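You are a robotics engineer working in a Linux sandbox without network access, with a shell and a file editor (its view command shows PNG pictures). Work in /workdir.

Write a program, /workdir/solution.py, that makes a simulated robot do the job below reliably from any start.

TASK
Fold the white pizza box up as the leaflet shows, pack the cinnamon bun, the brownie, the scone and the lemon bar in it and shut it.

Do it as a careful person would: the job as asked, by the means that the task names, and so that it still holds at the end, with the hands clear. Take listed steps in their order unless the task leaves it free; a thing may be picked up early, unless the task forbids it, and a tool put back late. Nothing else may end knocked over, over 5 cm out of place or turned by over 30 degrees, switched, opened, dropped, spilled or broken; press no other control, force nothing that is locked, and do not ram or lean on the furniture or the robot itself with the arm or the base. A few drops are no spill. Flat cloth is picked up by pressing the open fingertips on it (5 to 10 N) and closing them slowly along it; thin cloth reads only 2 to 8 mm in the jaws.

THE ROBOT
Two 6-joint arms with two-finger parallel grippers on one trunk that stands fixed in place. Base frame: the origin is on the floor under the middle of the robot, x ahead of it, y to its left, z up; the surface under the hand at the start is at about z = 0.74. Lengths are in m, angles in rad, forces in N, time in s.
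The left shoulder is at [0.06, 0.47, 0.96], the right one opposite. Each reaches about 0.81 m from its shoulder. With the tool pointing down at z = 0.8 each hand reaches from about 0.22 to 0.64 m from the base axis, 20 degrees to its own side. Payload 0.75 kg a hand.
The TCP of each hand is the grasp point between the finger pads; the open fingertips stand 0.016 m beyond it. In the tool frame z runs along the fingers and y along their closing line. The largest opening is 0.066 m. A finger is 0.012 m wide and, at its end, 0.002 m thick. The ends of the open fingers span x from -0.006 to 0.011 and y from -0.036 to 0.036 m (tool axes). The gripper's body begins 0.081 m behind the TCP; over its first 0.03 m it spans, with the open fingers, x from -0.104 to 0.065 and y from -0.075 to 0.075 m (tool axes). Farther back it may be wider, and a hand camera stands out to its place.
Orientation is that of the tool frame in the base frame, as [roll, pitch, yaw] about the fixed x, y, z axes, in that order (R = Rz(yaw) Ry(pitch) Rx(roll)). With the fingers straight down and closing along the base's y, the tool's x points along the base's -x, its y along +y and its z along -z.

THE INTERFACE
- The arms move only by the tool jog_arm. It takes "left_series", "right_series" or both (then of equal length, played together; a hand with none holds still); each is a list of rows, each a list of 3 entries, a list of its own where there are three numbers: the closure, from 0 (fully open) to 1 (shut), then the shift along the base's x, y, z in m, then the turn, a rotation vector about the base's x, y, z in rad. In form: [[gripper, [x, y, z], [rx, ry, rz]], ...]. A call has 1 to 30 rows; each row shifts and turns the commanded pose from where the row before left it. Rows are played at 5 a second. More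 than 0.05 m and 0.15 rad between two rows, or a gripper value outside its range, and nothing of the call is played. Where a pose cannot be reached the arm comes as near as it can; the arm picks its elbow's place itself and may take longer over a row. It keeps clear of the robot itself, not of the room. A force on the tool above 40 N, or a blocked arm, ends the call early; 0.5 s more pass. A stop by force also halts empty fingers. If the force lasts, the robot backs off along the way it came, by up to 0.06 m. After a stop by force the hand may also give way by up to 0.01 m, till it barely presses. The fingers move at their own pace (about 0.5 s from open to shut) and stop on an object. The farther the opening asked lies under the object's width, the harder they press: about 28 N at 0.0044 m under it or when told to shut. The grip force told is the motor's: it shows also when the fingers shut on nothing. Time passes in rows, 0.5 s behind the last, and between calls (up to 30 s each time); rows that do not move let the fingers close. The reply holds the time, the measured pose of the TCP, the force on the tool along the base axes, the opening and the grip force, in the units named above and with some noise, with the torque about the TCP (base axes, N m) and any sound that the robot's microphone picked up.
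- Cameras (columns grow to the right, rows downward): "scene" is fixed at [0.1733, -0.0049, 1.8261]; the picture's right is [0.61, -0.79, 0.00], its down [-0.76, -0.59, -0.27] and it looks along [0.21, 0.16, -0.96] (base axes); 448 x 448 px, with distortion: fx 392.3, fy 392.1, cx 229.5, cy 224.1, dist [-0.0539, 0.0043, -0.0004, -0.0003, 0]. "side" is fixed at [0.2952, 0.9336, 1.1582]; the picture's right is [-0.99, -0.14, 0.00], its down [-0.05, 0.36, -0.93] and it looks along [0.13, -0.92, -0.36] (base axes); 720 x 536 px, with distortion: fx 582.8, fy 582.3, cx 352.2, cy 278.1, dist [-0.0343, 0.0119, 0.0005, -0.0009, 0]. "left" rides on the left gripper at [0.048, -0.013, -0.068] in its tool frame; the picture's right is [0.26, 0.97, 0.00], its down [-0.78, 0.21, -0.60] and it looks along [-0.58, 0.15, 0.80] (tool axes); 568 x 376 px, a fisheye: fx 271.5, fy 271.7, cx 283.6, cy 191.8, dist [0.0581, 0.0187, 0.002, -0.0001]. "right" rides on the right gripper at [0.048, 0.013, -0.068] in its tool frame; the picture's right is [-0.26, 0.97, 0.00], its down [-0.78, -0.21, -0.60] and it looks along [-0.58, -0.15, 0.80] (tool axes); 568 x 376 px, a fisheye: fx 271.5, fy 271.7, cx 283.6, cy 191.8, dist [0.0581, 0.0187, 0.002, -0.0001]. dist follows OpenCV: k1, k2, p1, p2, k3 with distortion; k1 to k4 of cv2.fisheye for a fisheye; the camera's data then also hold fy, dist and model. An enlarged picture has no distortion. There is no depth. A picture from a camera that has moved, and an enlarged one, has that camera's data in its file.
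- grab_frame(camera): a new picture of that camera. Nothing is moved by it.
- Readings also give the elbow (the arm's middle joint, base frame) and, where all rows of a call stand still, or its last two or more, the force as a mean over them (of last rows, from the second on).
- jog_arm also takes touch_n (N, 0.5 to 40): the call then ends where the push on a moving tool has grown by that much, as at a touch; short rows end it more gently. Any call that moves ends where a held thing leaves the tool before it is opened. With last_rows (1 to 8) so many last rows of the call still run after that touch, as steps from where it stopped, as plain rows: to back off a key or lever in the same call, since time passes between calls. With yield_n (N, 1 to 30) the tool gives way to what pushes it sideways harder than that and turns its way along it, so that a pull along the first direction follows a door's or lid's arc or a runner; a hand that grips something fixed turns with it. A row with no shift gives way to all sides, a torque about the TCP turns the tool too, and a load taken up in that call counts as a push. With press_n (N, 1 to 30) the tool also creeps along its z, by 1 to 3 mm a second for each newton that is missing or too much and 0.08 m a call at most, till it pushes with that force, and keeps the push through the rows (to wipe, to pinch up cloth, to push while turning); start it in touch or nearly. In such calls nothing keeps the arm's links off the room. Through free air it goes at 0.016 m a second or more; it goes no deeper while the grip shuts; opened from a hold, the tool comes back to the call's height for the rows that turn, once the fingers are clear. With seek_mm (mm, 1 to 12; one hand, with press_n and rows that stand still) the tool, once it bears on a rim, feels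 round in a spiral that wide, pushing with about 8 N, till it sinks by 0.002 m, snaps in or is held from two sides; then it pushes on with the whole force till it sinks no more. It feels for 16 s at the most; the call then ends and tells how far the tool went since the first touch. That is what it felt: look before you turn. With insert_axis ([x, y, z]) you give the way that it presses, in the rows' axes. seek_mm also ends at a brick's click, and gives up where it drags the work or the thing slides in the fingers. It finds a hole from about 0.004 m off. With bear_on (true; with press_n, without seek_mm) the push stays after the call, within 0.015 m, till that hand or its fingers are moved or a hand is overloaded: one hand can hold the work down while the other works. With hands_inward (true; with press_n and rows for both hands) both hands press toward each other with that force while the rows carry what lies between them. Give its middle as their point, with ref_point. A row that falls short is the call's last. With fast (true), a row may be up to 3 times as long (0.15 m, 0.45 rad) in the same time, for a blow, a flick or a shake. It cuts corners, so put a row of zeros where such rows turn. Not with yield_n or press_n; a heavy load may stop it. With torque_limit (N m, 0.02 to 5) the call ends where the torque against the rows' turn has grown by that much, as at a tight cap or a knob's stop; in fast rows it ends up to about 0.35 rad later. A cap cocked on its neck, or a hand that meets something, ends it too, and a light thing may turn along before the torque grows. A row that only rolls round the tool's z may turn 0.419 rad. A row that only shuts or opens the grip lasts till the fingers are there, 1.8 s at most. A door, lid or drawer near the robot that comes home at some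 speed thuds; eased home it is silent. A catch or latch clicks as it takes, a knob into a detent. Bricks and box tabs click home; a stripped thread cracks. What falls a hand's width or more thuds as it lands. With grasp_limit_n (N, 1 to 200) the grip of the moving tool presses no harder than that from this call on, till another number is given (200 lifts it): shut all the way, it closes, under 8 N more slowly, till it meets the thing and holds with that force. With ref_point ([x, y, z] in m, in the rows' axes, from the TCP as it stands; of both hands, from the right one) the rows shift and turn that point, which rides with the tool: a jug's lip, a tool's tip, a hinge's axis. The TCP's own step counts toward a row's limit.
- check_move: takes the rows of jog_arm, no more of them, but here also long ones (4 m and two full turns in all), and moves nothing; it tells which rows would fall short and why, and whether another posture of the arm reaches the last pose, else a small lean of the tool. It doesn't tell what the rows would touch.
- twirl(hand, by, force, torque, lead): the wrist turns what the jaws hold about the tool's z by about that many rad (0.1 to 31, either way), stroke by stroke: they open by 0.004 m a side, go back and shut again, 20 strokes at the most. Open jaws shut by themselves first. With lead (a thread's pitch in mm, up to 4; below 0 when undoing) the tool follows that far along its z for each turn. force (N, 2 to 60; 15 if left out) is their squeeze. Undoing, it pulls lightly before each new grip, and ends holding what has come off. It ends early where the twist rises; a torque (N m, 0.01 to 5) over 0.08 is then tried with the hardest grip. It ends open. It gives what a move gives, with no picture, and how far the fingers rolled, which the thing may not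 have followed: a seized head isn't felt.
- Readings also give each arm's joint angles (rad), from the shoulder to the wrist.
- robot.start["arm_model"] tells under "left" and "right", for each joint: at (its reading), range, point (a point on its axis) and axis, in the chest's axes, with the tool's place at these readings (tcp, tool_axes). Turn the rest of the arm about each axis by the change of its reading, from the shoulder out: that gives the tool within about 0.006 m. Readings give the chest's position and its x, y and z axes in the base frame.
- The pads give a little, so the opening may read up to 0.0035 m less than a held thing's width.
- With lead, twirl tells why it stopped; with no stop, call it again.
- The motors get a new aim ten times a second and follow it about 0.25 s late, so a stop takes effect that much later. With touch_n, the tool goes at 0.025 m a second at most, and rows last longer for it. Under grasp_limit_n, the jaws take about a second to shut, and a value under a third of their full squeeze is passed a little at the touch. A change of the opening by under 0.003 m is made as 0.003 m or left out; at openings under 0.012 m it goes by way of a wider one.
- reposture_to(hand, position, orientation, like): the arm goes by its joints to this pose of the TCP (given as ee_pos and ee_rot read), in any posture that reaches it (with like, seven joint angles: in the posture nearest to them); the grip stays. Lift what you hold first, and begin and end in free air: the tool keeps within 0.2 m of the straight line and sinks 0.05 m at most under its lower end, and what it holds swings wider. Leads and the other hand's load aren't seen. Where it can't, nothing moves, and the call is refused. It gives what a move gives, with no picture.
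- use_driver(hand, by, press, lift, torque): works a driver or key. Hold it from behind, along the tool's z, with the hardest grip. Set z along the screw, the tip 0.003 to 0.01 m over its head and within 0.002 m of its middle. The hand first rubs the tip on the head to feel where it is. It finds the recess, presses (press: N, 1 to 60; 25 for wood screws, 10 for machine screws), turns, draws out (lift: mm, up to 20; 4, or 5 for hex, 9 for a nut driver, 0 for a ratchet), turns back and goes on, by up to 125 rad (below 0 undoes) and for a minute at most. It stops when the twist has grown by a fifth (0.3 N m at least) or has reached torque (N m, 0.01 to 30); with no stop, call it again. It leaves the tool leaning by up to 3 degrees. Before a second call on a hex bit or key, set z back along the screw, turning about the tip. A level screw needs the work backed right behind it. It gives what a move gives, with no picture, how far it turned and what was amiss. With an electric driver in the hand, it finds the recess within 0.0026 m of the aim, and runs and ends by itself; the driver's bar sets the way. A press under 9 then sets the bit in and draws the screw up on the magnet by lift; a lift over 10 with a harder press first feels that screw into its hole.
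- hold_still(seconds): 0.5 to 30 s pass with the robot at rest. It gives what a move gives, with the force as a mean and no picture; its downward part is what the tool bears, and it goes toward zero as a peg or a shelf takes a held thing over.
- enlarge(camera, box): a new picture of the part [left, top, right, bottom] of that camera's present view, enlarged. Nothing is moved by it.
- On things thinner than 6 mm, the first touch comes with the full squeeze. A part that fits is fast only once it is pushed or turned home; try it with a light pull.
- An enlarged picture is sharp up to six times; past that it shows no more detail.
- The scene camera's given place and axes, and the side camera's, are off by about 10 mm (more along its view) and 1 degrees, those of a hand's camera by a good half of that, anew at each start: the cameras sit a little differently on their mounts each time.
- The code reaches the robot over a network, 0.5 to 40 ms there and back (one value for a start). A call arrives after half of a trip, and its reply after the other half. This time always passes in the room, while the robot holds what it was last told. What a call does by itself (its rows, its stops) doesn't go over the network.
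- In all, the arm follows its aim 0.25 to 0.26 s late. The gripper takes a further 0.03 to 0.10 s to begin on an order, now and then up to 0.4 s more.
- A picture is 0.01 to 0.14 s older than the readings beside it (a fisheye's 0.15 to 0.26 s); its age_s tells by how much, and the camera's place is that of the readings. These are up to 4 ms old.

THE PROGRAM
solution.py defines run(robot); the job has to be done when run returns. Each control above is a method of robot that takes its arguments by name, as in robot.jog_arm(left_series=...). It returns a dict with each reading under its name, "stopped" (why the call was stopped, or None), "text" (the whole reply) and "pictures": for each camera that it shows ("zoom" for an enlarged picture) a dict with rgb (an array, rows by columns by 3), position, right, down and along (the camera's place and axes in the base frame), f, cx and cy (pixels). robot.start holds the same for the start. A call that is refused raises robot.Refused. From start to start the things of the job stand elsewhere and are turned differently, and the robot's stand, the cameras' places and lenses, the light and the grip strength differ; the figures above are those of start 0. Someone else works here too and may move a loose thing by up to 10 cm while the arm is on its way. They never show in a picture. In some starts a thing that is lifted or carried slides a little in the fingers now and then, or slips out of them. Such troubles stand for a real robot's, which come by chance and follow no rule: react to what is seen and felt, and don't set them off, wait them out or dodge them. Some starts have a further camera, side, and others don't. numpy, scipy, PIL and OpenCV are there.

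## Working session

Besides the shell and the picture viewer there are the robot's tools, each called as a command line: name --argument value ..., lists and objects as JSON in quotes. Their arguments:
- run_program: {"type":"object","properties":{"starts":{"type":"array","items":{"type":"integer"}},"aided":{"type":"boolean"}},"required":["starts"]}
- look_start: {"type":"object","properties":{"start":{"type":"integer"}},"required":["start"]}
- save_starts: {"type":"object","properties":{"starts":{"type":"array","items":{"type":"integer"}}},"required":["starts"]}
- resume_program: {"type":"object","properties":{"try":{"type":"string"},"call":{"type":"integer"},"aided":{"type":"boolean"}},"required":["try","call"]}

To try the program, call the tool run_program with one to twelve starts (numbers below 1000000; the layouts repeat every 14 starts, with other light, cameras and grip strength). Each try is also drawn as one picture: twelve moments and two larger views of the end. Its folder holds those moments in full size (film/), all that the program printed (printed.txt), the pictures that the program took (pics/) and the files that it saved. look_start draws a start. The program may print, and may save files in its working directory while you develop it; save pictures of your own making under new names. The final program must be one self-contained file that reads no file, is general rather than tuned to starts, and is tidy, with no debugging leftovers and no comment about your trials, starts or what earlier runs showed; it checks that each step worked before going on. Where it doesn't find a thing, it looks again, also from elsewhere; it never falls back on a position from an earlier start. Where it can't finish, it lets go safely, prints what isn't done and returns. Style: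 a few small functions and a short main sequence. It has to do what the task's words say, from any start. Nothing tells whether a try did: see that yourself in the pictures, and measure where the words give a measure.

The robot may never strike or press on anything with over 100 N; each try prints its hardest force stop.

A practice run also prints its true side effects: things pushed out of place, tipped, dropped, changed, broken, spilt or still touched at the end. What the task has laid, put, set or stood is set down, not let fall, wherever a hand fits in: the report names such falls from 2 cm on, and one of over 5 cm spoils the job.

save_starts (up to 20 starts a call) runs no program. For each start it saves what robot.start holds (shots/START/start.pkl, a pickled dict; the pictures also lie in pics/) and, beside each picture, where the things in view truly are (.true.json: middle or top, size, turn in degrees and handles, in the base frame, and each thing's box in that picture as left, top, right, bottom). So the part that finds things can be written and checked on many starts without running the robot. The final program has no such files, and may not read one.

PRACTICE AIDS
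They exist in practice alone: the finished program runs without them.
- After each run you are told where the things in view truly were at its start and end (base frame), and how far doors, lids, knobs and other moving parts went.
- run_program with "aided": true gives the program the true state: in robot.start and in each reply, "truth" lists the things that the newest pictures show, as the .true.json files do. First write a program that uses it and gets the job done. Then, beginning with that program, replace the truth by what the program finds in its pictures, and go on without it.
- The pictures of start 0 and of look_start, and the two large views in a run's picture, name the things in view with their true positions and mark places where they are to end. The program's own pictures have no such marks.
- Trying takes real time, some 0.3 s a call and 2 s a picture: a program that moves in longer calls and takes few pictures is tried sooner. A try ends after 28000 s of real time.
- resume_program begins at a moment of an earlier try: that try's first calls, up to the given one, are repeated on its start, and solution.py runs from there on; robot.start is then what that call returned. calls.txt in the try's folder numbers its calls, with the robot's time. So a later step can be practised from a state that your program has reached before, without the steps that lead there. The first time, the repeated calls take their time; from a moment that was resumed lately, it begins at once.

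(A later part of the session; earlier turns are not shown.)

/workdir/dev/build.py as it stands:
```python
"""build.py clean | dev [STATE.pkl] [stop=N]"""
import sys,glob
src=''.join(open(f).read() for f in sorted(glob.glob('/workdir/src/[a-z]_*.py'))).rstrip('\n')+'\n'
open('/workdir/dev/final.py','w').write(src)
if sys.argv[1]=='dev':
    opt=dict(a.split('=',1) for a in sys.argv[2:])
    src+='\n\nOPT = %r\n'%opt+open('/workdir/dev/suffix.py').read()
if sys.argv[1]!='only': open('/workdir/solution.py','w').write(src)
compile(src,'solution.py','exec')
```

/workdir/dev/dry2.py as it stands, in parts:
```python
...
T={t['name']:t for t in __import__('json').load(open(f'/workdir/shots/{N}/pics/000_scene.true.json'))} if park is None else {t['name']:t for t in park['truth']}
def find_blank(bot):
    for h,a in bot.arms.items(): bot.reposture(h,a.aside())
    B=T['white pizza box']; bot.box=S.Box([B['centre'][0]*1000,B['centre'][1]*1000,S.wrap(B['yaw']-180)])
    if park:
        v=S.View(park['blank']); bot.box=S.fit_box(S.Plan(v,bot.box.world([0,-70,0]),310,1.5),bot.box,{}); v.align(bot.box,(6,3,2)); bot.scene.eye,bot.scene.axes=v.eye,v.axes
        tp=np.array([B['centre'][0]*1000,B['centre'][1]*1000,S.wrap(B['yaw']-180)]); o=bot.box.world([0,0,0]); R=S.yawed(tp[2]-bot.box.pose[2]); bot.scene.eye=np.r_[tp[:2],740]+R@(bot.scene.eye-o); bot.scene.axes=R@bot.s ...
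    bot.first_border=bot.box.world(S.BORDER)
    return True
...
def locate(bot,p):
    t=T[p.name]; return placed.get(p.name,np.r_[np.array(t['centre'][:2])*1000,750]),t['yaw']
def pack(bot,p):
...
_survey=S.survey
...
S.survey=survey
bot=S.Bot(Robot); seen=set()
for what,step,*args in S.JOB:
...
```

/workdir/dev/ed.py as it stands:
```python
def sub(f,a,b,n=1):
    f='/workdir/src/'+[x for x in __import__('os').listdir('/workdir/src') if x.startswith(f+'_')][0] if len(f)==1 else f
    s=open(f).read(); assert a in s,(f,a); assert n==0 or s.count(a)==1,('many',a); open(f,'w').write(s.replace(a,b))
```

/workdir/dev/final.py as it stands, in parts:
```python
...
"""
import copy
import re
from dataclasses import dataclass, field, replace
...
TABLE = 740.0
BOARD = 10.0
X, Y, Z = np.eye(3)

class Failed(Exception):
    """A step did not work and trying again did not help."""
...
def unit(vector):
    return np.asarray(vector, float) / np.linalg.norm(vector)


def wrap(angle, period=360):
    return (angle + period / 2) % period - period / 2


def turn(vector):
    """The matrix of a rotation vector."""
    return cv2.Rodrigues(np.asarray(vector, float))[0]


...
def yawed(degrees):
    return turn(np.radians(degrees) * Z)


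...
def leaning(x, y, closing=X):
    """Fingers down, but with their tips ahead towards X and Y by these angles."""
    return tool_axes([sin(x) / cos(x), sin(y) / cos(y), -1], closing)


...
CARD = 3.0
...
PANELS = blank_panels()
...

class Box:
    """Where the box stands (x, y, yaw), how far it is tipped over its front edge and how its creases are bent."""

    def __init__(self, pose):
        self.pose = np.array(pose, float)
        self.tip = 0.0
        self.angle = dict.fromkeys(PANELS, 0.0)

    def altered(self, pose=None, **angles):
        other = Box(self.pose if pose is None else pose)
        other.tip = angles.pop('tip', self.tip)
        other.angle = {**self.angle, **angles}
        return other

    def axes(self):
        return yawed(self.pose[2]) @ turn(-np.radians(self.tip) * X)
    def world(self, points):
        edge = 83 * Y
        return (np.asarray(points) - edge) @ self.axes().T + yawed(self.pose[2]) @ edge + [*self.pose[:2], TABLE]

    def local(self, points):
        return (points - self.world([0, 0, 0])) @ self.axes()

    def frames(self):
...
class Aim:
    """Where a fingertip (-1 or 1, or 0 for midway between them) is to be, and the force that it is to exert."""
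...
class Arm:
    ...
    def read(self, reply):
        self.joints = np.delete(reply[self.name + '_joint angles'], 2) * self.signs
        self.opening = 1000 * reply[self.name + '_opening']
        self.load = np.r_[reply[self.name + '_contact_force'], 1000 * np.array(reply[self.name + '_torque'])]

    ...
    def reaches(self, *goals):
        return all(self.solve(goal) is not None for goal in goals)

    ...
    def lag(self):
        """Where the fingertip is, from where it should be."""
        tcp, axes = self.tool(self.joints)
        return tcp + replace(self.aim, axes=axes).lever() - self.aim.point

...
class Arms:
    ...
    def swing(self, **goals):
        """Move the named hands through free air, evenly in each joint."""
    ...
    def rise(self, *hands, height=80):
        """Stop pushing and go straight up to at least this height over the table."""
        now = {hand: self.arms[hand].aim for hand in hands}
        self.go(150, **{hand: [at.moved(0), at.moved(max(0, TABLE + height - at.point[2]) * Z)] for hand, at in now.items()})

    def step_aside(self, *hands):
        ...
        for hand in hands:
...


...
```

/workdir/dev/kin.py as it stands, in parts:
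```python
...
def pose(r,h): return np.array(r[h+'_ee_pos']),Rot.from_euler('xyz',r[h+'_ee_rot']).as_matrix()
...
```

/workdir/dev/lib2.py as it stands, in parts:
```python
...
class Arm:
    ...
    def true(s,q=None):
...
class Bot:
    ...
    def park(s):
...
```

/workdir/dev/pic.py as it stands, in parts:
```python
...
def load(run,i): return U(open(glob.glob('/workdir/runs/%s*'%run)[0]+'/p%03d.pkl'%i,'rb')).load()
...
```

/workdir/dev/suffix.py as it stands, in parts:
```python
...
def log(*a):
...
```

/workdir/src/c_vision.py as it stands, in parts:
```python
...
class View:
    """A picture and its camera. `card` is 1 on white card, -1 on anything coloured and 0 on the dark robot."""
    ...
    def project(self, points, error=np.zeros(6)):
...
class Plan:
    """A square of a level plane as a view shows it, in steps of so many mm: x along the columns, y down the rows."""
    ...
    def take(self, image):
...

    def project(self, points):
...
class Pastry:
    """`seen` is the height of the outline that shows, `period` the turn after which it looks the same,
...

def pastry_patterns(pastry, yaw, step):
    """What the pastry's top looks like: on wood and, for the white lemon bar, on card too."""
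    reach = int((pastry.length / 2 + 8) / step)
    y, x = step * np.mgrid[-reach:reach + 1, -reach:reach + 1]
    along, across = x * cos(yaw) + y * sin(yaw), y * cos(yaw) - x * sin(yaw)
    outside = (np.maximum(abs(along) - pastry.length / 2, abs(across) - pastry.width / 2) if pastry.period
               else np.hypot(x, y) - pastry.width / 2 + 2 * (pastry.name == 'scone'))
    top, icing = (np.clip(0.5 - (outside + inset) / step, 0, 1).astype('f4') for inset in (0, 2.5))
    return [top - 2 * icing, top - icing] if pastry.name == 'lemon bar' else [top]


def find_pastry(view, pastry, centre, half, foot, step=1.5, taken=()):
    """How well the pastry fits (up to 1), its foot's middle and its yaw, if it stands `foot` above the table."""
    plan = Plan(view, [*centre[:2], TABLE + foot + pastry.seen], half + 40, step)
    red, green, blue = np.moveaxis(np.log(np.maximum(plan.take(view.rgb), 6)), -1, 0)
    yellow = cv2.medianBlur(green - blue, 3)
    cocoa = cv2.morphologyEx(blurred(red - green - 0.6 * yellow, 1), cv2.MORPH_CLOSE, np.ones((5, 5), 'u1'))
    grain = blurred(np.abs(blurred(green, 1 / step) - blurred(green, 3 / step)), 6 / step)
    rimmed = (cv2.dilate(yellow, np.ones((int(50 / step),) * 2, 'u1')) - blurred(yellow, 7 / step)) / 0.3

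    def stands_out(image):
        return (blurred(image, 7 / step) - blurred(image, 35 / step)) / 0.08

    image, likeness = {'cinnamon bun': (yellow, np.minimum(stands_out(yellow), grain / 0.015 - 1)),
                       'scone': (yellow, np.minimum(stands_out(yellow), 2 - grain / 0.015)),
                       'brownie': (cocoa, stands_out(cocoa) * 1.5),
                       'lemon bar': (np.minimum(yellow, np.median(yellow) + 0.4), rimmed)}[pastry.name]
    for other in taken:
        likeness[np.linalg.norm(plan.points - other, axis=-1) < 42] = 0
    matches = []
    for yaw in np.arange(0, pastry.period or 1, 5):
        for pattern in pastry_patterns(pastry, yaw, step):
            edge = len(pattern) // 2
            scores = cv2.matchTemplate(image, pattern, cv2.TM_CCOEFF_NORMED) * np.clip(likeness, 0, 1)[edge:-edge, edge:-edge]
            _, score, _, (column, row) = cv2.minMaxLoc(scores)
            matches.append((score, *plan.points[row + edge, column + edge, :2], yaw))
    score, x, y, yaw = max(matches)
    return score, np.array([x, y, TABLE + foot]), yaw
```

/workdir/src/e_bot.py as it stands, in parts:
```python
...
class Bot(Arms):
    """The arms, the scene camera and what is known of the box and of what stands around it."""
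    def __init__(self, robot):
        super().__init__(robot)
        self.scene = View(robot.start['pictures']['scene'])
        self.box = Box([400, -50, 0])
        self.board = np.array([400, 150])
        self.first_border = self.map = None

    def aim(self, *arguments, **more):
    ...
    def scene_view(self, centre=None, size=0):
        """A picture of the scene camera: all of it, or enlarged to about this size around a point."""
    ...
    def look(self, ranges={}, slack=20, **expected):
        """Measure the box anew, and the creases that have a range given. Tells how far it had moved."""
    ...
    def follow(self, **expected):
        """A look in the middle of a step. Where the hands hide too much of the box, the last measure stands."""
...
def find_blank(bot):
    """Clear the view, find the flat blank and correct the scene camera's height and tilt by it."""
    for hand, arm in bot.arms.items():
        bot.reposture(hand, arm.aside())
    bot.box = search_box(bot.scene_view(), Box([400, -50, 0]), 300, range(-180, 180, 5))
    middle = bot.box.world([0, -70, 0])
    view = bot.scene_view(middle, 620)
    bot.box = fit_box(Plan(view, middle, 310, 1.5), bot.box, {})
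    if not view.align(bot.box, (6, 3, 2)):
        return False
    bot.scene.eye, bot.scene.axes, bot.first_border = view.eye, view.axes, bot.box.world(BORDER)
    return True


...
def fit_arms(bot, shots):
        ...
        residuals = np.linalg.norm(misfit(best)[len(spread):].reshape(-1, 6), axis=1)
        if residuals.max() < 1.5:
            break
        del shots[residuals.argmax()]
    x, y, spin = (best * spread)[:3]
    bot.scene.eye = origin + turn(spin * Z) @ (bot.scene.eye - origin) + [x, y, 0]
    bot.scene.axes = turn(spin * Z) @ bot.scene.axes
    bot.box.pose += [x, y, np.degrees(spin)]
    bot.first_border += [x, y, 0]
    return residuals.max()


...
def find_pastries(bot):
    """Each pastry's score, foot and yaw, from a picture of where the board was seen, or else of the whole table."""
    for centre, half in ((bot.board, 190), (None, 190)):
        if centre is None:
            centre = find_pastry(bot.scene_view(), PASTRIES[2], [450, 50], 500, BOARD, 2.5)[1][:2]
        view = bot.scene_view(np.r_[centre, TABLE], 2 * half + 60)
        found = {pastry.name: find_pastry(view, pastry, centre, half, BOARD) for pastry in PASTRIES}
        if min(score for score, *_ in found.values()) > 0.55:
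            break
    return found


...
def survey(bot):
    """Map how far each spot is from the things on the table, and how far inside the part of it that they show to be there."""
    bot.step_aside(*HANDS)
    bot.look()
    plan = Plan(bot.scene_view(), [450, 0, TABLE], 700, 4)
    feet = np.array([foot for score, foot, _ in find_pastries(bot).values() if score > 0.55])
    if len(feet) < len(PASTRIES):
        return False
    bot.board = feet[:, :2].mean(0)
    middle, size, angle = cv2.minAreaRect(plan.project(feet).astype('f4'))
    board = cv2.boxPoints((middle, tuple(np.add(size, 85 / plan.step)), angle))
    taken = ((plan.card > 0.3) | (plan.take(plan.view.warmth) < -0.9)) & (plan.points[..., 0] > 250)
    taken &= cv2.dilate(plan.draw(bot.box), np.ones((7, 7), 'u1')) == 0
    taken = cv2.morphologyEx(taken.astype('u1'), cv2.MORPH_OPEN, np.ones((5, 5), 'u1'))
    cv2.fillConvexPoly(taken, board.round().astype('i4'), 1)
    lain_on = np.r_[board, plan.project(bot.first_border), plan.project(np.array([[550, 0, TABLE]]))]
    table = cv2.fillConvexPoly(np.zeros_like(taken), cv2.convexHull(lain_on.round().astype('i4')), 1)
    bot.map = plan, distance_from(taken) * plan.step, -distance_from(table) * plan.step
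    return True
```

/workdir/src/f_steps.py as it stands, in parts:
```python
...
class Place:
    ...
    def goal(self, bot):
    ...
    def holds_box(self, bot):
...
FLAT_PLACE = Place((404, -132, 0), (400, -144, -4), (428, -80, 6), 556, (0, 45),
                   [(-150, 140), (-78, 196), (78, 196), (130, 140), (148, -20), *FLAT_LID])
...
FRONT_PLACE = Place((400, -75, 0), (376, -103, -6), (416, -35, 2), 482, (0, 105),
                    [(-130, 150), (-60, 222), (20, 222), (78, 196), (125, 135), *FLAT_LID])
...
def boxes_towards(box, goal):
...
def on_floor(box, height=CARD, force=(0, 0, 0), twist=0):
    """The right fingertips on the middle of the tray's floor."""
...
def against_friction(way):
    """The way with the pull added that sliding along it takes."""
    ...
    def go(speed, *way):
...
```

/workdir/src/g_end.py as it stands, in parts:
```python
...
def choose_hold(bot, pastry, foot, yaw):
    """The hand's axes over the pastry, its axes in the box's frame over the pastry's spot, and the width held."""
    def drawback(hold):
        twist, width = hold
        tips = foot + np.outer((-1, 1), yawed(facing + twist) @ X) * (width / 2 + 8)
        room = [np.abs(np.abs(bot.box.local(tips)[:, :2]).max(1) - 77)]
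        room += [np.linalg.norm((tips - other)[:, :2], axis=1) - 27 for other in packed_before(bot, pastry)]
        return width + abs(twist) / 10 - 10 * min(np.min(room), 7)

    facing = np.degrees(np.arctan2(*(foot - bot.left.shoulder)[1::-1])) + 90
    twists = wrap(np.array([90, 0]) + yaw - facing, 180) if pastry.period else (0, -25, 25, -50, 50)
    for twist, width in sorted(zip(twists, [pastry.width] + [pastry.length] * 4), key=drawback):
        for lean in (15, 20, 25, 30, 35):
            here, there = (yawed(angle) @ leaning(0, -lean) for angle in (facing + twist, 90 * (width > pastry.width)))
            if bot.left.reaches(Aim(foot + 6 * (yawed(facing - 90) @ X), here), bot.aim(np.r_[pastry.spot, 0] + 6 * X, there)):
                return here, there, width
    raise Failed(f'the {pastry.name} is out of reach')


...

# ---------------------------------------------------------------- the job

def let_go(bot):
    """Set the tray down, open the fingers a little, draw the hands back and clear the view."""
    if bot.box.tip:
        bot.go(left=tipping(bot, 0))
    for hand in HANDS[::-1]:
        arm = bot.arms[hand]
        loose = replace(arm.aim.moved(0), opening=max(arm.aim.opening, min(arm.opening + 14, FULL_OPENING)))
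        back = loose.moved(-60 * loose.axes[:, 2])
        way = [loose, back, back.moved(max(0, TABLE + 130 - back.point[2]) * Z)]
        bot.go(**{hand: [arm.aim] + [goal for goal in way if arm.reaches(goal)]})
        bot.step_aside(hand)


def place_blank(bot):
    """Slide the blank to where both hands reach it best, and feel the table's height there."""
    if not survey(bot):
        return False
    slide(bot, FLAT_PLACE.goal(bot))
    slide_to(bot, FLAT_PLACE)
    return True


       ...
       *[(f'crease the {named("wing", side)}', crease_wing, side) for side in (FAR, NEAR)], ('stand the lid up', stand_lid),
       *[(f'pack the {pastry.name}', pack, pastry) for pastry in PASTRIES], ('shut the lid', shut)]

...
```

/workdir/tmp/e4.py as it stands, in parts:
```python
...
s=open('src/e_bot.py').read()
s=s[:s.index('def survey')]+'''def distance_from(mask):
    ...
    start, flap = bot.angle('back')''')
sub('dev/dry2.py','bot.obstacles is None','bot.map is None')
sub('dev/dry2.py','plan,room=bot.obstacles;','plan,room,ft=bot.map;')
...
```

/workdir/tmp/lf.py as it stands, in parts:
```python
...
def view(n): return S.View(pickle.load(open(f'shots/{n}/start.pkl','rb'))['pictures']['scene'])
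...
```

```bash
cd /workdir && python3 - <<'EOF'
import json,pickle,glob
d=json.load(open('/workdir/shots/10/pics/000_scene.true.json')); print(type(d), list(d)[:5])
for n in (0,3,8,9,10,12):
    seen={}
    for c in ('scene','side','left','right'):
        try: d=json.load(open(f'/workdir/shots/{n}/pics/000_{c}.true.json'))
        except Exception: continue
        for t in (d['things'] if 'things' in d else list(d.values())[0]):
            if 'pizza box ' not in t['name'] and (n==10 or 'board' in t['name']): seen[t['name']]=(t['centre'],t.get('size'),t.get('yaw'))
    for k,v in seen.items(): print(n,k,*v)
EOF
```

```text
<class 'dict'> ['time_s', 'things']
3 bun board [0.437, 0.28, 0.745] [0.17, 0.18, 0.01] -91.0
8 bun board [0.583, 0.088, 0.745] [0.17, 0.18, 0.01] 148.0
10 white pizza box [0.37, -0.252, 0.741] [0.153, 0.163, 0.003] 115.0
10 cinnamon bun [0.512, -0.048, 0.762] [0.054, 0.054, 0.025] -34.0
10 brownie [0.44, 0.004, 0.761] [0.048, 0.048, 0.023] -28.0
10 scone [0.49, 0.081, 0.763] [0.049, 0.049, 0.027] -14.0
10 lemon bar [0.563, 0.03, 0.76] [0.056, 0.038, 0.019] 51.0
10 bun board [0.501, 0.016, 0.745] [0.17, 0.18, 0.01] 146.0
12 bun board [0.533, 0.111, 0.745] [0.17, 0.18, 0.01] 30.0
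```

```bash
cd /workdir && python3 - <<'EOF'
import sys; sys.path.append('dev')
from ed import sub
sub('b', '''class Box:
    """Where the box stands (x, y, yaw), how far it is tipped over its front edge and how its creases are bent."""

    def __init__(self, pose):
        self.pose = np.array(pose, float)
        self.tip = 0.0
        self.angle = dict.fromkeys(PANELS, 0.0)
''', '''class Frame:
    """Where a thing stands on the table: x, y and yaw."""

    def __init__(self, pose):
        self.pose = np.array(pose, float)

    def axes(self):
        return yawed(self.pose[2])

    def world(self, points):
        return np.asarray(points) @ self.axes().T + [*self.pose[:2], TABLE]

    def local(self, points):
        return (points - self.world([0, 0, 0])) @ self.axes()


class Box(Frame):
    """The box: its pose, how far it is tipped over its front edge and how its creases are bent."""

    def __init__(self, pose):
        super().__init__(pose)
        self.tip = 0.0
        self.angle = dict.fromkeys(PANELS, 0.0)
''')
sub('b', '''        return (np.asarray(points) - edge) @ self.axes().T + yawed(self.pose[2]) @ edge + [*self.pose[:2], TABLE]

    def local(self, points):
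        return (points - self.world([0, 0, 0])) @ self.axes()
''', '''        return super().world(points - edge) + yawed(self.pose[2]) @ edge
''')
sub('a', "BOARD = 10.0\n", "BOARD, BOARD_HALF = 10.0, 88.0\nSQUARE = np.array([(1, 1, 0), (1, -1, 0), (-1, -1, 0), (-1, 1, 0)])\n")
sub('a', "import copy\n", "")
sub('e', """        self.board = np.array([400, 150])
        self.first_border = self.map = None
""", """        self.board = Frame([400, 150, 0])
        self.board_home = self.on_table = self.map = None
""")
sub('e', "bot.scene.eye, bot.scene.axes, bot.first_border = view.eye", "bot.scene.eye, bot.scene.axes, bot.on_table = view.eye")
sub('e', """    bot.first_border += [x, y, 0]
""", """    bot.on_table += [x, y, 0]
    if bot.board_home:
        bot.board_home.pose[:2] += x, y
""")
sub('e', "    for centre, half in ((bot.board, 190), (None, 190)):\n", "    half = 190\n    for centre in (bot.board.pose[:2], None):\n")
sub('e', """    bot.board = feet[:, :2].mean(0)
    middle, size, angle = cv2.minAreaRect(plan.project(feet).astype('f4'))
    board = cv2.boxPoints((middle, tuple(np.add(size, 85 / plan.step)), angle))
""", """    middle = feet.mean(0)
    corners = (feet - middle) @ [1, 1j, 0]
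    bot.board = Frame([*middle[:2], np.angle(-np.sum(corners ** 4), deg=True) / 4])
    board = bot.board.world(BOARD_HALF * SQUARE)
    bot.on_table = np.r_[bot.on_table, board]
""")
sub('e', """    cv2.fillConvexPoly(taken, board.round().astype('i4'), 1)
    lain_on = np.r_[board, plan.project(bot.first_border), plan.project(np.array([[550, 0, TABLE]]))]
""", """    cv2.fillConvexPoly(taken, plan.project(board).round().astype('i4'), 1)
    lain_on = plan.project(np.r_[bot.on_table, [[550, 0, TABLE]]])
""")
sub('dev/dry2.py', "bot.first_border=", "bot.on_table=")
EOF
grep -n "copy\." src/*.py; python3 dev/build.py only; cat > tmp/crowd.py <<'EOF'
import sys,re; src=open('/workdir/dev/dry2.py').read(); exec(src[:src.index("bot=S.Bot(Robot)")])
out=[]
for dx,dy in ((0,0),(-22,-22),(22,22),(22,-22),(-22,22)):
    bot=S.Bot(Robot); find_blank(bot); sh=np.array([dx,dy,0]); bot.scene.eye=bot.scene.eye+sh; bot.box.pose+=sh; bot.on_table+=sh
    S.find_pastries=lambda bot:{p.name:(1,locate(bot,p)[0]+sh,0) for p in S.PASTRIES}
    def sv(s,centre=None,size=0):
        v=S.View(park['scene']); v.eye,v.axes=s.scene.eye,s.scene.axes; return v
    S.Bot.scene_view=sv
    _survey(bot); out.append([p.drawback(bot,p.goal(bot)[None])[0] for p in (S.FLAT_PLACE,S.FRONT_PLACE)])
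print(N,bot.board.pose,np.array(out).T.round().tolist())
EOF
for n in 3 8 9 10; do python3 tmp/crowd.py $n; done; ls runs/*start26 runs/*start12 -d
```

```text
3 [414.2 302.   -1.1] [[0.0, 0.0, 0.0, 0.0, 0.0], [0.0, 0.0, 0.0, 0.0, 0.0]]
8 [561.5 110.8 -32.2] [[5.0, 16.0, 1.0, 1.0, 10.0], [6.0, 30.0, 1.0, 2.0, 6.0]]
9 [546.  130.8 -36.3] [[2.0, 20.0, 0.0, 0.0, 19.0], [4.0, 31.0, 0.0, 4.0, 7.0]]
10 [479.2  38.8 -34.3] [[42.0, 18.0, 88.0, 82.0, 38.0], [61.0, 35.0, 100.0, 110.0, 34.0]]
runs/065_start12
runs/066_start26
```

```bash
cd /workdir && sed -n '/^def find_pastries/,$p' src/e_bot.py && sed -n '/^def boxes_towards/,/^# ---.*the tray/p' src/f_steps.py && ls runs | tail -3
```

```text
def find_pastries(bot):
    """Each pastry's score, foot and yaw, from a picture of where the board was seen, or else of the whole table."""
    half = 190
    for centre in (bot.board.pose[:2], None):
        if centre is None:
            centre = find_pastry(bot.scene_view(), PASTRIES[2], [450, 50], 500, BOARD, 2.5)[1][:2]
        view = bot.scene_view(np.r_[centre, TABLE], 2 * half + 60)
        found = {pastry.name: find_pastry(view, pastry, centre, half, BOARD) for pastry in PASTRIES}
        if min(score for score, *_ in found.values()) > 0.55:
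            break
    return found


def distance_from(mask):
    """How far each pixel lies outside the mask; negative inside."""
    return cv2.distanceTransform(1 - mask, cv2.DIST_L2, 5) - cv2.distanceTransform(mask, cv2.DIST_L2, 5)


def survey(bot):
    """Map how far each spot is from the things on the table, and how far inside the part of it that they show to be there."""
    bot.step_aside(*HANDS)
    bot.look()
    plan = Plan(bot.scene_view(), [450, 0, TABLE], 700, 4)
    feet = np.array([foot for score, foot, _ in find_pastries(bot).values() if score > 0.55])
    if len(feet) < len(PASTRIES):
        return False
    middle = feet.mean(0)
    corners = (feet - middle) @ [1, 1j, 0]
    bot.board = Frame([*middle[:2], np.angle(-np.sum(corners ** 4), deg=True) / 4])
    board = bot.board.world(BOARD_HALF * SQUARE)
    bot.on_table = np.r_[bot.on_table, board]
    taken = ((plan.card > 0.3) | (plan.take(plan.view.warmth) < -0.9)) & (plan.points[..., 0] > 250)
    taken &= cv2.dilate(plan.draw(bot.box), np.ones((7, 7), 'u1')) == 0
    taken = cv2.morphologyEx(taken.astype('u1'), cv2.MORPH_OPEN, np.ones((5, 5), 'u1'))
    cv2.fillConvexPoly(taken, plan.project(board).round().astype('i4'), 1)
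    lain_on = plan.project(np.r_[bot.on_table, [[550, 0, TABLE]]])
    table = cv2.fillConvexPoly(np.zeros_like(taken), cv2.convexHull(lain_on.round().astype('i4')), 1)
    bot.map = plan, distance_from(taken) * plan.step, -distance_from(table) * plan.step
    return True


def boxes_towards(box, goal):
    return [box.altered(box.pose + share * (goal - box.pose)) for share in np.linspace(0, 1, 6)]


def on_floor(box, height=CARD, force=(0, 0, 0), twist=0):
    """The right fingertips on the middle of the tray's floor."""
    return aim(box, (0, -16, height), yawed(twist) @ leaning(0, 15), 46, force=force)


def against_friction(way):
    """The way with the pull added that sliding along it takes."""
    travel = way[-1].point - way[0].point
    pull = 5 * travel / max(np.linalg.norm(travel), 6)
    return [replace(goal, force=goal.force + pull) for goal in way] + way[-1:]


def slide(bot, goal):
    """Press on the card and push it over the table. The press also shows how high the fingertips truly are."""
    def presses(box, height, force=(0, 0, 0)):
        both = {'left': aim(box, (0, 160, height), yawed(twist) @ leaning(0, -25), 50, force=force),
                'right': on_floor(box, height, force, twist)}
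        return {hand: both[hand] for hand in hands}

    hands, twist = HANDS, max(0, -15 - bot.box.pose[2])
    if not bot.left.reaches(*[presses(box, height)['left'] for box in boxes_towards(bot.box, goal) for height in (-10, 100)]):
        hands = ('right',)
    bot.swing(**presses(bot.box, 90))
    bot.confirm()
    bot.go(**presses(bot.box, 15))
    for _ in range(5):
        bot.go(60, **presses(bot.box, CARD, -10 * Z))
        errors = [bot.arms[hand].lag()[2] for hand in hands]
        for hand, error in zip(hands, errors):
            bot.arms[hand].errors[8] -= error
        if np.abs(errors).max() < 1:
            break
    steps = [presses(box, CARD, -10 * Z) for box in boxes_towards(bot.box, goal)]
    bot.box = bot.box.altered(goal)
    bot.go(60, **{hand: against_friction([step[hand] for step in steps]) for hand in hands})
    bot.rise(*hands, height=90)
    bot.look(slack=30)


def slide_to(bot, place):
    for _ in range(3):
        if not place.holds_box(bot):
            slide(bot, place.goal(bot))


# ---------------------------------------------------------------- the tray
067_start47
067_start48
067_start49
```

View /workdir/shots/10/pics/000_side.png

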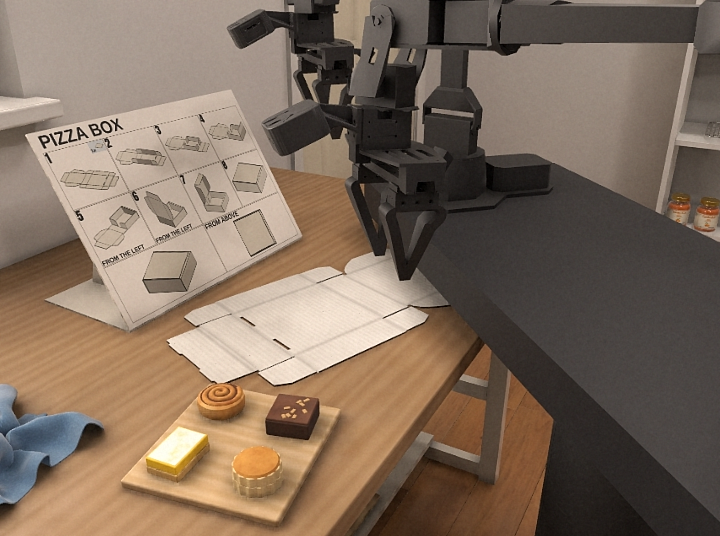

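```bash
cd /workdir && cat dev/clear.py
```

```text
"""clearance checks and drawings (development only)"""
import numpy as np, cv2
from scipy.spatial import cKDTree
from model import *
def _box(x0,x1,y0,y1,z0,z1,st=0.006):
    g=[np.linspace(a,b,max(2,int((b-a)/st)+2)) for a,b in ((x0,x1),(y0,y1),(z0,z1))]
    P=np.stack(np.meshgrid(*g,indexing='ij'),-1).reshape(-1,3)
    e=np.zeros(len(P),bool)
    for k in range(3): e|=(P[:,k]==g[k][0])|(P[:,k]==g[k][-1])
    return P[e]
BODY={'rail':_box(-.02,.03,-.075,.075,-.111,-.078),'house':_box(-.028,.028,-.03,.03,-.2,-.111),'d405':np.r_[_box(-.118,-.065,-.022,.022,-.155,-.098),_box(-.07,-.02,-.015,.015,-.14,-.11)]}
def _finger():
    P=[]
    zs=[-.078,-.055,-.035,.016]
    for z in np.linspace(-.078,.016,24):
        x0,x1,y0,y1=[np.interp(z,zs,v) for v in ([-.036,-.030,-.022,-.0025],[.03,.033,.026,.0095],[.007,.007,.005,0],[.028,.028,.023,.0015])]
        P+=[[x,y,z] for x in np.linspace(x0,x1,6) for y in (y0,y1)]+[[x,(y0+y1)/2,z] for x in (x0,x1)]
    return np.array(P)
FING=_finger()
def parts(h,p,R,op,q=None):
    s=0.013*(1 if h=='right' else -1)
    D=dict(BODY,fish=_box(.03,.065,s-.014,s+.014,-.095,-.06))
    D['f+']=FING+[0,op/2,0]; D['f-']=(FING+[0,op/2,0])*[1,-1,1]
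    D={k:v@R.T+p for k,v in D.items()}
    if q is not None:
        _,_,P,_=chain(h,q); e,w=P[2],P[3]; a=unit(w-e); u=unit(np.cross(a,[0.1,0.2,1])); v=np.cross(a,u)
        D['fore']=np.array([e+t*(w-e)+0.033*(np.cos(k)*u+np.sin(k)*v) for t in np.linspace(0,1.08,30) for k in np.arange(12)*0.524])
    return D
def handhand(A,B):
    best=(9,'')
    for a,P in A.items():
        t=cKDTree(P)
        for b,Q in B.items(): best=min(best,(t.query(Q)[0].min(),a+'/'+b))
    return best
def static(A):
    best=(9,'')
    for a,P in A.items():
        if a[0]=='f' and a[1] in '+-': d=9
        else: d=P[:,2].min()-TABLE
        best=min(best,(d,a+'/table'))
        dx,dz=P[:,0]-0.2,P[:,2]-0.833
        best=min(best,(np.where((dx<0)&(dz<0),np.maximum(dx,dz),np.hypot(np.maximum(dx,0),np.maximum(dz,0))).min(),a+'/platform'))
    return best
def tobox(P,box): return (P-box.world([0,0,0]))@box.axes()*1000
def topanels(A,fr,ang,thr=8):
    out=[]
    for n,(R,t) in frames(ang).items():
        poly=np.array(PANELS[n][3],'f4')
        for a,P in A.items():
            L=(tobox(P,fr)-t)@R; dz=np.abs(L[:,2]-1.5)-1.5
            k=(dz<thr)&(L[:,:2]>poly.min(0)-thr).all(1)&(L[:,:2]<poly.max(0)+thr).all(1)
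            if not k.any(): continue
            dp=np.array([-cv2.pointPolygonTest(poly,(float(x),float(y)),True) for x,y in L[k,:2]])
            d=np.hypot(np.maximum(dp,0),np.maximum(dz[k],0)).min()
            if d<thr: out.append((round(d),a+'/'+n))
    return sorted(out)
def draw(hands,fr,ang,title='',k=0.8,size=(400,300)):
    ims=[]
    for ax,org in (((1,0),(0.58,0.5)),((1,2),(0.58,0.92)),((0,2),(0.5,0.92))):
        im=np.full((size[1],size[0],3),255,'u1')
        sg=np.array([1,1 if ax[1]==0 else -1])
        f=lambda P:(P[:,ax]*sg*k+np.array(org)*size).astype('i4')
        for h,A in hands.items():
            for P in A.values(): cv2.polylines(im,[cv2.convexHull(f(tobox(P,fr)))],True,(200,60,0) if h=='left' else (0,0,200))
        for P in polys(ang).values(): cv2.polylines(im,[f(P)],True,(0,130,0))
        cv2.rectangle(im,(0,0),size,(0,0,0)); ims.append(im)
    cv2.putText(ims[0],title,(3,14),0,0.45,(0,0,0))
    return np.hstack(ims)
```

```bash
cd /workdir && python3 - <<'EOF'
import pickle,numpy as np
np.set_printoptions(precision=0,suppress=True)
p=pickle.load(open('shots/10/start.pkl','rb'))['pictures']['side']
e=1000*np.array(p['position']); print(e)
for px in ((552,418),(545,470),(538,535),(485,340),(420,268)):
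    d=np.array(p['along'])+np.array(p['right'])*(px[0]-p['cx'])/p['f']+np.array(p['down'])*(px[1]-p['cy'])/p['f']
    print(px,*[e+d*(y-e[1])/d[1] for y in (150,0,-150,-250)], 'x=200:',e+d*(200-e[0])/d[0])
EOF
```

```text
[ 540.  584. 1204.]
(552, 418) [226. 150. 821.] [118.   0. 689.] [   9. -150.  557.] [ -63. -250.  469.] x=200: [200. 114. 789.]
(545, 470) [225. 150. 758.] [116.   0. 605.] [   7. -150.  451.] [ -66. -250.  348.] x=200: [200. 116. 724.]
(538, 535) [221. 150. 671.] [110.   0. 487.] [   0. -150.  303.] [ -73. -250.  181.] x=200: [200. 122. 637.]
(485, 340) [304. 150. 918.] [222.   0. 819.] [ 141. -150.  721.] [  86. -250.  655.] x=200: [200. -41. 793.]
(420, 268) [366. 150. 992.] [306.   0. 919.] [ 246. -150.  847.] [ 205. -250.  798.] x=200: [ 200. -264.  791.]
```

```bash
cd /workdir && python3 - <<'EOF'
import sys; sys.path.append('dev')
from ed import sub
s=open('src/f_steps.py').read()
a=s.index('def slide(bot, goal):'); b=s.index('# ---------------------------------------------------------------- the tray')
new='''def feel(bot, **presses):
    """Press down, and correct the arms' height by where the fingertips come to rest."""
    for _ in range(5):
        bot.go(60, **presses)
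        errors = [bot.arms[hand].lag()[2] for hand in presses]
        for hand, error in zip(presses, errors):
            bot.arms[hand].errors[8] -= error
        if np.abs(errors).max() < 1:
            return


def slide(bot, goal):
    """Press on the card and push it over the table. Only two hands can turn it."""
    def presses(box, height, force=(0, 0, 0)):
        right = {'right': on_floor(box, height, force, twist)}
        return right if left is None else {**right, 'left': aim(box, (0, 162, height), left, 46, force=force)}

    twist = max(0, -15 - bot.box.pose[2])
    for left in [yawed(twist + more) @ leaning(0, -lean) for more, lean in ((0, 25), (25, 30), (50, 37))] + [None]:
        most = 0 if left is None else 25
        boxes = boxes_towards(bot.box, np.r_[goal[:2], np.clip(goal[2], *(bot.box.pose[2] + [-most, most]))])
        if left is None or bot.left.reaches(*[presses(box, height)['left'] for box in boxes for height in (-10, 100)]):
            break
    bot.swing(**presses(bot.box, 90))
    if bot.look() > 8:
        return
    bot.go(**presses(bot.box, 15))
    feel(bot, **presses(bot.box, CARD, -10 * Z))
    steps = [presses(box, CARD, -10 * Z) for box in boxes_towards(bot.box, boxes[-1].pose)]
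    bot.box = boxes[-1]
    bot.go(60, **{hand: against_friction([step[hand] for step in steps]) for hand in steps[0]})
    bot.rise(*steps[0], height=90)
    bot.look(slack=30)


def slide_to(bot, place, times=3):
    for _ in range(times):
        if not place.holds_box(bot):
            slide(bot, place.goal(bot))


def poke(arm, point, force=0):
    """The shut fingers at a point, leaning well towards their shoulder."""
    return Aim(point + Z, yawed(bearing(point - arm.shoulder) - 90) @ leaning(0, 40, Y), force=-force * Z)


def board_pushing(bot, shift):
    """The fingertips' way along the table that pushes the board by the middle of an edge."""
    along = unit(shift)
    edge = bot.board.world([0, 0, 0]) - along * BOARD_HALF / np.abs(along @ bot.board.axes()).max()
    return np.linspace(edge - 35 * along, edge + shift, 5)


def push_board(bot, arm, way):
    """Go just over the table, and feel its height again after each stretch."""
    bot.swing(**{arm.name: poke(arm, way[0] + 90 * Z)})
    bot.go(**{arm.name: poke(arm, way[0] + 15 * Z)})
    for start, end in zip(way, way[1:]):
        feel(bot, **{arm.name: poke(arm, start, 8)})
        bot.go(40, **{arm.name: [poke(arm, start + 2 * Z), poke(arm, end + 2 * Z)]})
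    bot.go(60, **{arm.name: [poke(arm, (way[-2] + way[-1]) / 2 + 10 * Z)]})
    bot.rise(arm.name)


def make_room(bot):
    """If the board lies where the box's front has to be folded, push it away from the blank for the time being."""
    def in_the_way():
        return np.abs(bot.board.local(Frame(FRONT_PLACE.low).world([120, 135, 0]))[:2]).max() < 45

    sides = np.r_[bot.board.axes().T[:2], -bot.board.axes().T[:2]]
    way = board_pushing(bot, 150 * sides[np.argmax(sides[:, :2] @ (bot.board.pose - bot.box.pose)[:2])])
    if not in_the_way() or not bot.right.reaches(poke(bot.right, way[-1])):
        return True
    bot.board_home = bot.board_home or bot.board
    push_board(bot, bot.right, way)
    bot.board = Frame(bot.board.pose + (way[-1] - way[1]) * [1, 1, 0])
    return survey(bot) and not in_the_way()


'''
open('src/f_steps.py','w').write(s[:a]+new+s[b:])
sub('a', "def turn(vector):", '''def bearing(vector):
    return np.degrees(np.arctan2(vector[1], vector[0]))


def turn(vector):''')
sub('g', "np.degrees(np.arctan2(*(foot - bot.left.shoulder)[1::-1])) + 90", "bearing(foot - bot.left.shoulder) + 90")
sub('g', """    if not survey(bot):
        return False
    slide(bot, FLAT_PLACE.goal(bot))
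    slide_to(bot, FLAT_PLACE)
    return True
""", """    if not (survey(bot) and make_room(bot)):
        return False
    slide(bot, FLAT_PLACE.goal(bot))
    slide_to(bot, FLAT_PLACE, 6)
    return np.linalg.norm((bot.box.pose - FLAT_PLACE.goal(bot)) * (1, 1, 2)) < 35
""")
sub('g', '''# ---------------------------------------------------------------- the job
''', '''def return_board(bot):
    """If the board was pushed away, push the shut box off its place and the board back."""
    def astray():
        view = bot.scene_view(bot.board.world([0, 0, 0]), 450)
        score, foot, yaw = find_pastry(view, EMPTY_BOARD, bot.board.pose, 110, 0, 2)
        if score < EMPTY_BOARD.sure:
            raise Failed('the board is not to be seen')
        bot.board = Frame([*foot[:2], yaw])
        return (bot.board_home.pose - bot.board.pose) * [1, 1, 0]

    def clear_after(distance):
        return np.abs(bot.board_home.local(bot.box.world(85 * SQUARE - distance * Y))[:, :2]).max(1).min() > BOARD_HALF

    if not bot.board_home:
        return True
    distance = next(filter(clear_after, range(0, 200, 10)), 0)
    if distance:
        front = [poke(bot.left, bot.box.world([0, 84 + y, z])) for y, z in ((20, 90), (20, 20), (-distance, 20), (20 - distance, 25))]
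        bot.swing(left=front[0])
        bot.go(50, left=front[1:])
        bot.rise('left', height=110)
        bot.step_aside('left')
        bot.box.pose = np.r_[bot.box.world(-distance * Y)[:2], bot.box.pose[2]]
        bot.look(slack=30)
    push_board(bot, bot.left, board_pushing(bot, astray()))
    bot.step_aside('left')
    bot.board.pose[:2] = bot.board_home.pose[:2]
    return np.linalg.norm(astray()) < 30


# ---------------------------------------------------------------- the job
''')
sub('g', "('shut the lid', shut)]", "('shut the lid', shut),\n       ('put the board back', return_board)]")
sub('c', """def pastry_patterns(""", """EMPTY_BOARD = Pastry('board', 175, 175, BOARD, 90, 0.3, ())


def pastry_patterns(""")
sub('c', "half + 40, step)", "half + pastry.length / 2 + 13, step)")
sub('c', """                       'lemon bar': (np.minimum""", """                       'board': (blue, np.ones_like(blue)),
                       'lemon bar': (np.minimum""")
sub('g', """            let_go(bot)
    return False
""", """            let_go(bot)
            bot.follow()
    return False
""")
EOF
python3 dev/build.py only; cat > tmp/brd.py <<'EOF'
import sys,glob,re,time; sys.path.append('dev')
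import numpy as np, cv2, pic, final as S
for d in sorted(glob.glob('runs/06[3467]*')):
    L=open(d+'/trace.txt').read()
    if 'JOB 22' not in L: continue
    k=int(re.findall(r'pic (\d+) call \d+ scene locate',L[L.index('JOB 22'):])[0]); r=pic.load(d[5:],k)
    v=S.View(r['p']); v.eye,v.axes=r['scene']; T={t['name']:t for t in r['truth']}
    if 'bun board' not in T: continue
    c=1000*np.array(T['bun board']['centre']); t=time.time()
    sc,f,y=S.find_pastry(v,S.EMPTY_BOARD,c[:2]+[10,-15],50,0,2); print(d[5:],'%.2f'%sc,(f-c)[:2].round(),S.wrap(y-T['bun board']['yaw'],90),'%.1fs'%(time.time()-t))
EOF
python3 tmp/brd.py
```

```text
063_start32 0.64 [-4.  2.] -1.0 0.0s
063_start33 0.60 [36. 14.] 21.0 0.0s
063_start34 0.56 [ 6. -2.] 1.0 0.0s
063_start39 0.58 [10. -4.] 1.0 0.0s
063_start41 0.54 [24. 40.] -17.0 0.0s
063_start44 0.70 [-4.  4.] 0.0 0.0s
064_start35 0.63 [4. 0.] -2.0 0.0s
064_start41 0.54 [24. 40.] -16.0 0.0s
064_start42 0.60 [12. -8.] 1.0 0.0s
067_start45 0.62 [-4.  0.] 1.0 0.0s
067_start46 0.57 [-4.  2.] -1.0 0.0s
067_start48 0.62 [ 8. -4.] -4.0 0.0s
067_start49 0.65 [ 4. -2.] -2.0 0.0s
```

```bash
cd /workdir && cat > tmp/brd2.py <<'EOF'
import sys,glob,re,time; sys.path.append('dev')
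import numpy as np, cv2, pic, final as S
ims=[]
for d in sorted(glob.glob('runs/06[3467]*/trace.txt')):
    L=open(d).read(); d=d[:-10]
    if 'JOB 22' not in L: continue
    k=int(re.findall(r'pic (\d+) call \d+ scene locate',L[L.index('JOB 22'):])[0]); r=pic.load(d[5:],k)
    v=S.View(r['p']); v.eye,v.axes=r['scene']; T={t['name']:t for t in r['truth']}
    if 'bun board' not in T: continue
    c=1000*np.array(T['bun board']['centre']); P=S.Plan(v,[*c[:2],750],150,2); rgb=np.maximum(P.take(v.rgb),6); lg=np.log(rgb)
    m=np.abs((P.points-c)@S.yawed(T['bun board']['yaw']))[...,:2].max(-1); ins=(m>68)&(m<80); out=(m>96)&(m<110)
    df=np.median(lg[ins],0)-np.median(lg[out],0); print(d[5:],df.round(2),'g-r %.3f b-g %.3f'%(df[1]-df[0],df[2]-df[1]))
    gr=lg[...,1]-lg[...,0]; gr=np.clip((gr-np.median(gr[out]))*1200+100,0,255)
    ims.append(np.vstack([np.clip(rgb[...,::-1],0,255).astype('u1'),np.dstack([gr]*3).astype('u1')]))
ims+=[ims[0]*0]*(-len(ims)%7)
cv2.imwrite('tmp/m.png',np.vstack([np.hstack(ims[k:k+7]) for k in range(0,len(ims),7)]))
EOF
python3 tmp/brd2.py
```

```text
063_start32 [0.27 0.33 0.31] g-r 0.062 b-g -0.016
063_start33 [0.24 0.31 0.33] g-r 0.067 b-g 0.019
063_start34 [0.24 0.28 0.29] g-r 0.044 b-g 0.009
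063_start39 [0.3  0.36 0.35] g-r 0.060 b-g -0.009
063_start41 [0.26 0.3  0.3 ] g-r 0.045 b-g -0.002
063_start44 [0.27 0.34 0.33] g-r 0.070 b-g -0.014
064_start35 [0.28 0.35 0.35] g-r 0.071 b-g 0.007
064_start41 [0.25 0.3  0.3 ] g-r 0.047 b-g -0.003
064_start42 [0.23 0.3  0.3 ] g-r 0.070 b-g -0.002
067_start45 [0.3  0.35 0.35] g-r 0.057 b-g -0.003
067_start46 [0.27 0.31 0.32] g-r 0.038 b-g 0.009
067_start48 [0.25 0.3  0.31] g-r 0.056 b-g 0.012
067_start49 [0.29 0.36 0.36] g-r 0.071 b-g 0.002
```

View /workdir/tmp/m.png

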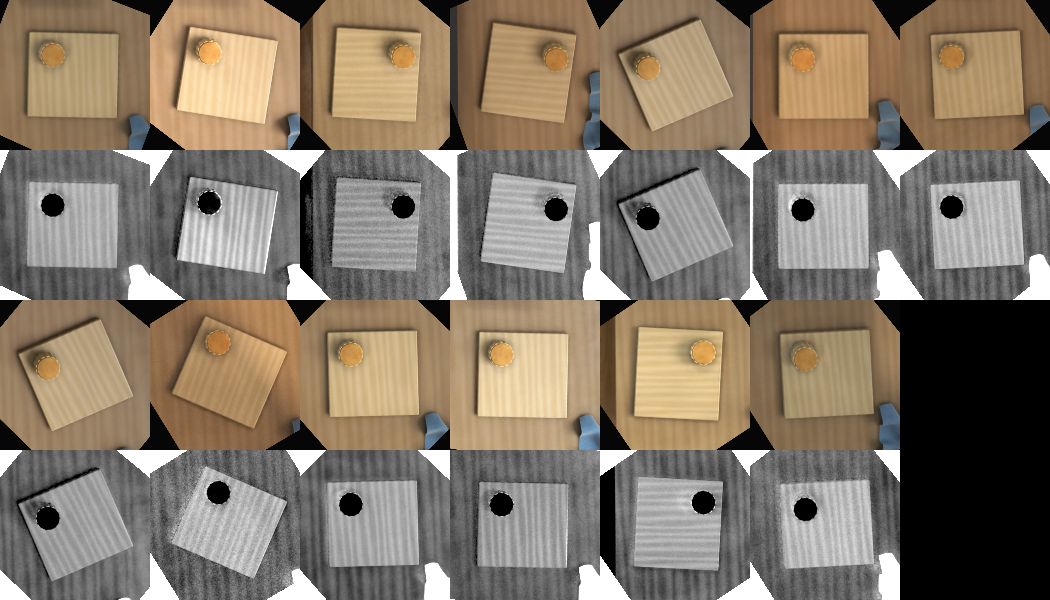

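```bash
cd /workdir && python3 - <<'EOF'
import sys; sys.path.append('dev')
from ed import sub
sub('c', """'board': (blue, np.ones_like(blue)),""", """'board': (np.clip(green - np.median(green[plan.card < 0]), -0.3, 0.4) * (plan.card < 0), np.ones_like(blue)),""")
sub('dev/dry2.py', "    t=T[p.name]; return placed", "    t=T[p.name]; return placed")
EOF
python3 dev/build.py only; python3 tmp/brd.py; sed -i 's/c\[:2\]+\[10,-15\],50,0,2/c[:2]+[40,-55],110,0,2/' tmp/brd.py;  python3 tmp/brd.py | paste - -
```

```text
063_start32 0.74 [-4.  2.] -1.0 0.0s
063_start33 0.70 [4. 2.] 1.0 0.0s
063_start34 0.65 [ 4. -2.] 1.0 0.0s
063_start39 0.67 [ 8. -4.] 1.0 0.0s
063_start41 0.35 [16. 10.] -27.0 0.0s
063_start44 0.79 [-2.  4.] 0.0 0.0s
064_start35 0.25 [56. -8.] -22.0 0.0s
064_start41 0.34 [16.  8.] -26.0 0.0s
064_start42 0.19 [64. 24.] -9.0 0.0s
067_start45 0.71 [-4. -2.] 1.0 0.0s
067_start46 0.67 [-4.  2.] -1.0 0.0s
067_start48 0.45 [-32.  -4.] -4.0 0.0s
067_start49 0.74 [ 4. -2.] -2.0 0.0s
063_start32 0.74 [-4.  2.] -1.0 0.0s	063_start33 0.70 [4. 2.] 1.0 0.0s
063_start34 0.65 [ 4. -2.] 1.0 0.0s	063_start39 0.67 [ 8. -4.] 1.0 0.0s
063_start41 1.00 [136. -14.] -17.0 0.0s	063_start44 0.79 [-2.  4.] 0.0 0.0s
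064_start35 0.25 [56. -8.] -22.0 0.0s	064_start41 1.00 [122.   0.] -16.0 0.0s
064_start42 0.36 [-72. -46.] -24.0 0.0s	067_start45 0.71 [-4. -2.] 1.0 0.0s
067_start46 0.67 [-4.  2.] -1.0 0.0s	067_start48 0.41 [-32.  -4.] -4.0 0.0s
067_start49 0.74 [ 4. -2.] -2.0 0.0s	
```

```bash
cd /workdir && python3 - <<'EOF'
import sys; sys.path.append('dev')
from ed import sub
sub('g', """        view = bot.scene_view(bot.board.world([0, 0, 0]), 450)
        score, foot, yaw = find_pastry(view, EMPTY_BOARD""", """        score, foot, yaw = find_pastry(bot.scene_view(), EMPTY_BOARD""")
EOF
python3 dev/build.py only; cat > tmp/brd.py <<'EOF'
import sys,glob,re,time; sys.path.append('dev')
import numpy as np, cv2, pic, final as S
for d in sorted(glob.glob('runs/06[3467]*/trace.txt')):
    L=open(d).read(); d=d[:-10]
    if 'JOB 4' not in L: continue
    k=int(re.findall(r'pic (\d+) call \d+ scene survey',L[L.index('JOB 3'):])[0]); r=pic.load(d[5:],k)
    v=S.View(r['p']); v.eye,v.axes=r['scene']; T={t['name']:t for t in r['truth']}
    c=np.mean([1000*np.array(T[p.name]['centre']) for p in S.PASTRIES],0)
    sc,f,y=S.find_pastry(v,S.EMPTY_BOARD,c[:2]+[40,-55],110,0,2); print(d[5:],'%.2f'%sc,(f-c)[:2].round(),S.wrap(y-T['cinnamon bun']['yaw'],90))
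EOF
python3 tmp/brd.py | paste - - -
```

```text
063_start32 0.48 [ 120. -118.] -36.0	063_start33 0.46 [ 132. -114.] -44.0	063_start34 0.46 [134. -18.] -29.0
063_start35 0.41 [-26.  24.] -42.0	063_start39 0.37 [ 152. -172.] 26.0	063_start41 0.41 [ -72. -172.] -1.0
063_start44 0.44 [ -20. -172.] -35.0	064_start35 0.41 [-26.  24.] -42.0	064_start41 0.40 [ -72. -172.] -1.0
064_start42 0.52 [ 126. -164.] 11.0	066_start23 0.44 [36. 50.] -3.0	066_start26 0.45 [-54. -34.] 12.0
067_start36 0.46 [34. 40.] -2.0	067_start45 0.39 [ 128. -122.] -24.0	067_start46 0.46 [ 122. -116.] -31.0
067_start47 0.41 [ 120. -110.] 31.0	067_start48 0.48 [120. -26.] -39.0	067_start49 0.46 [ 156. -106.] -37.0
```

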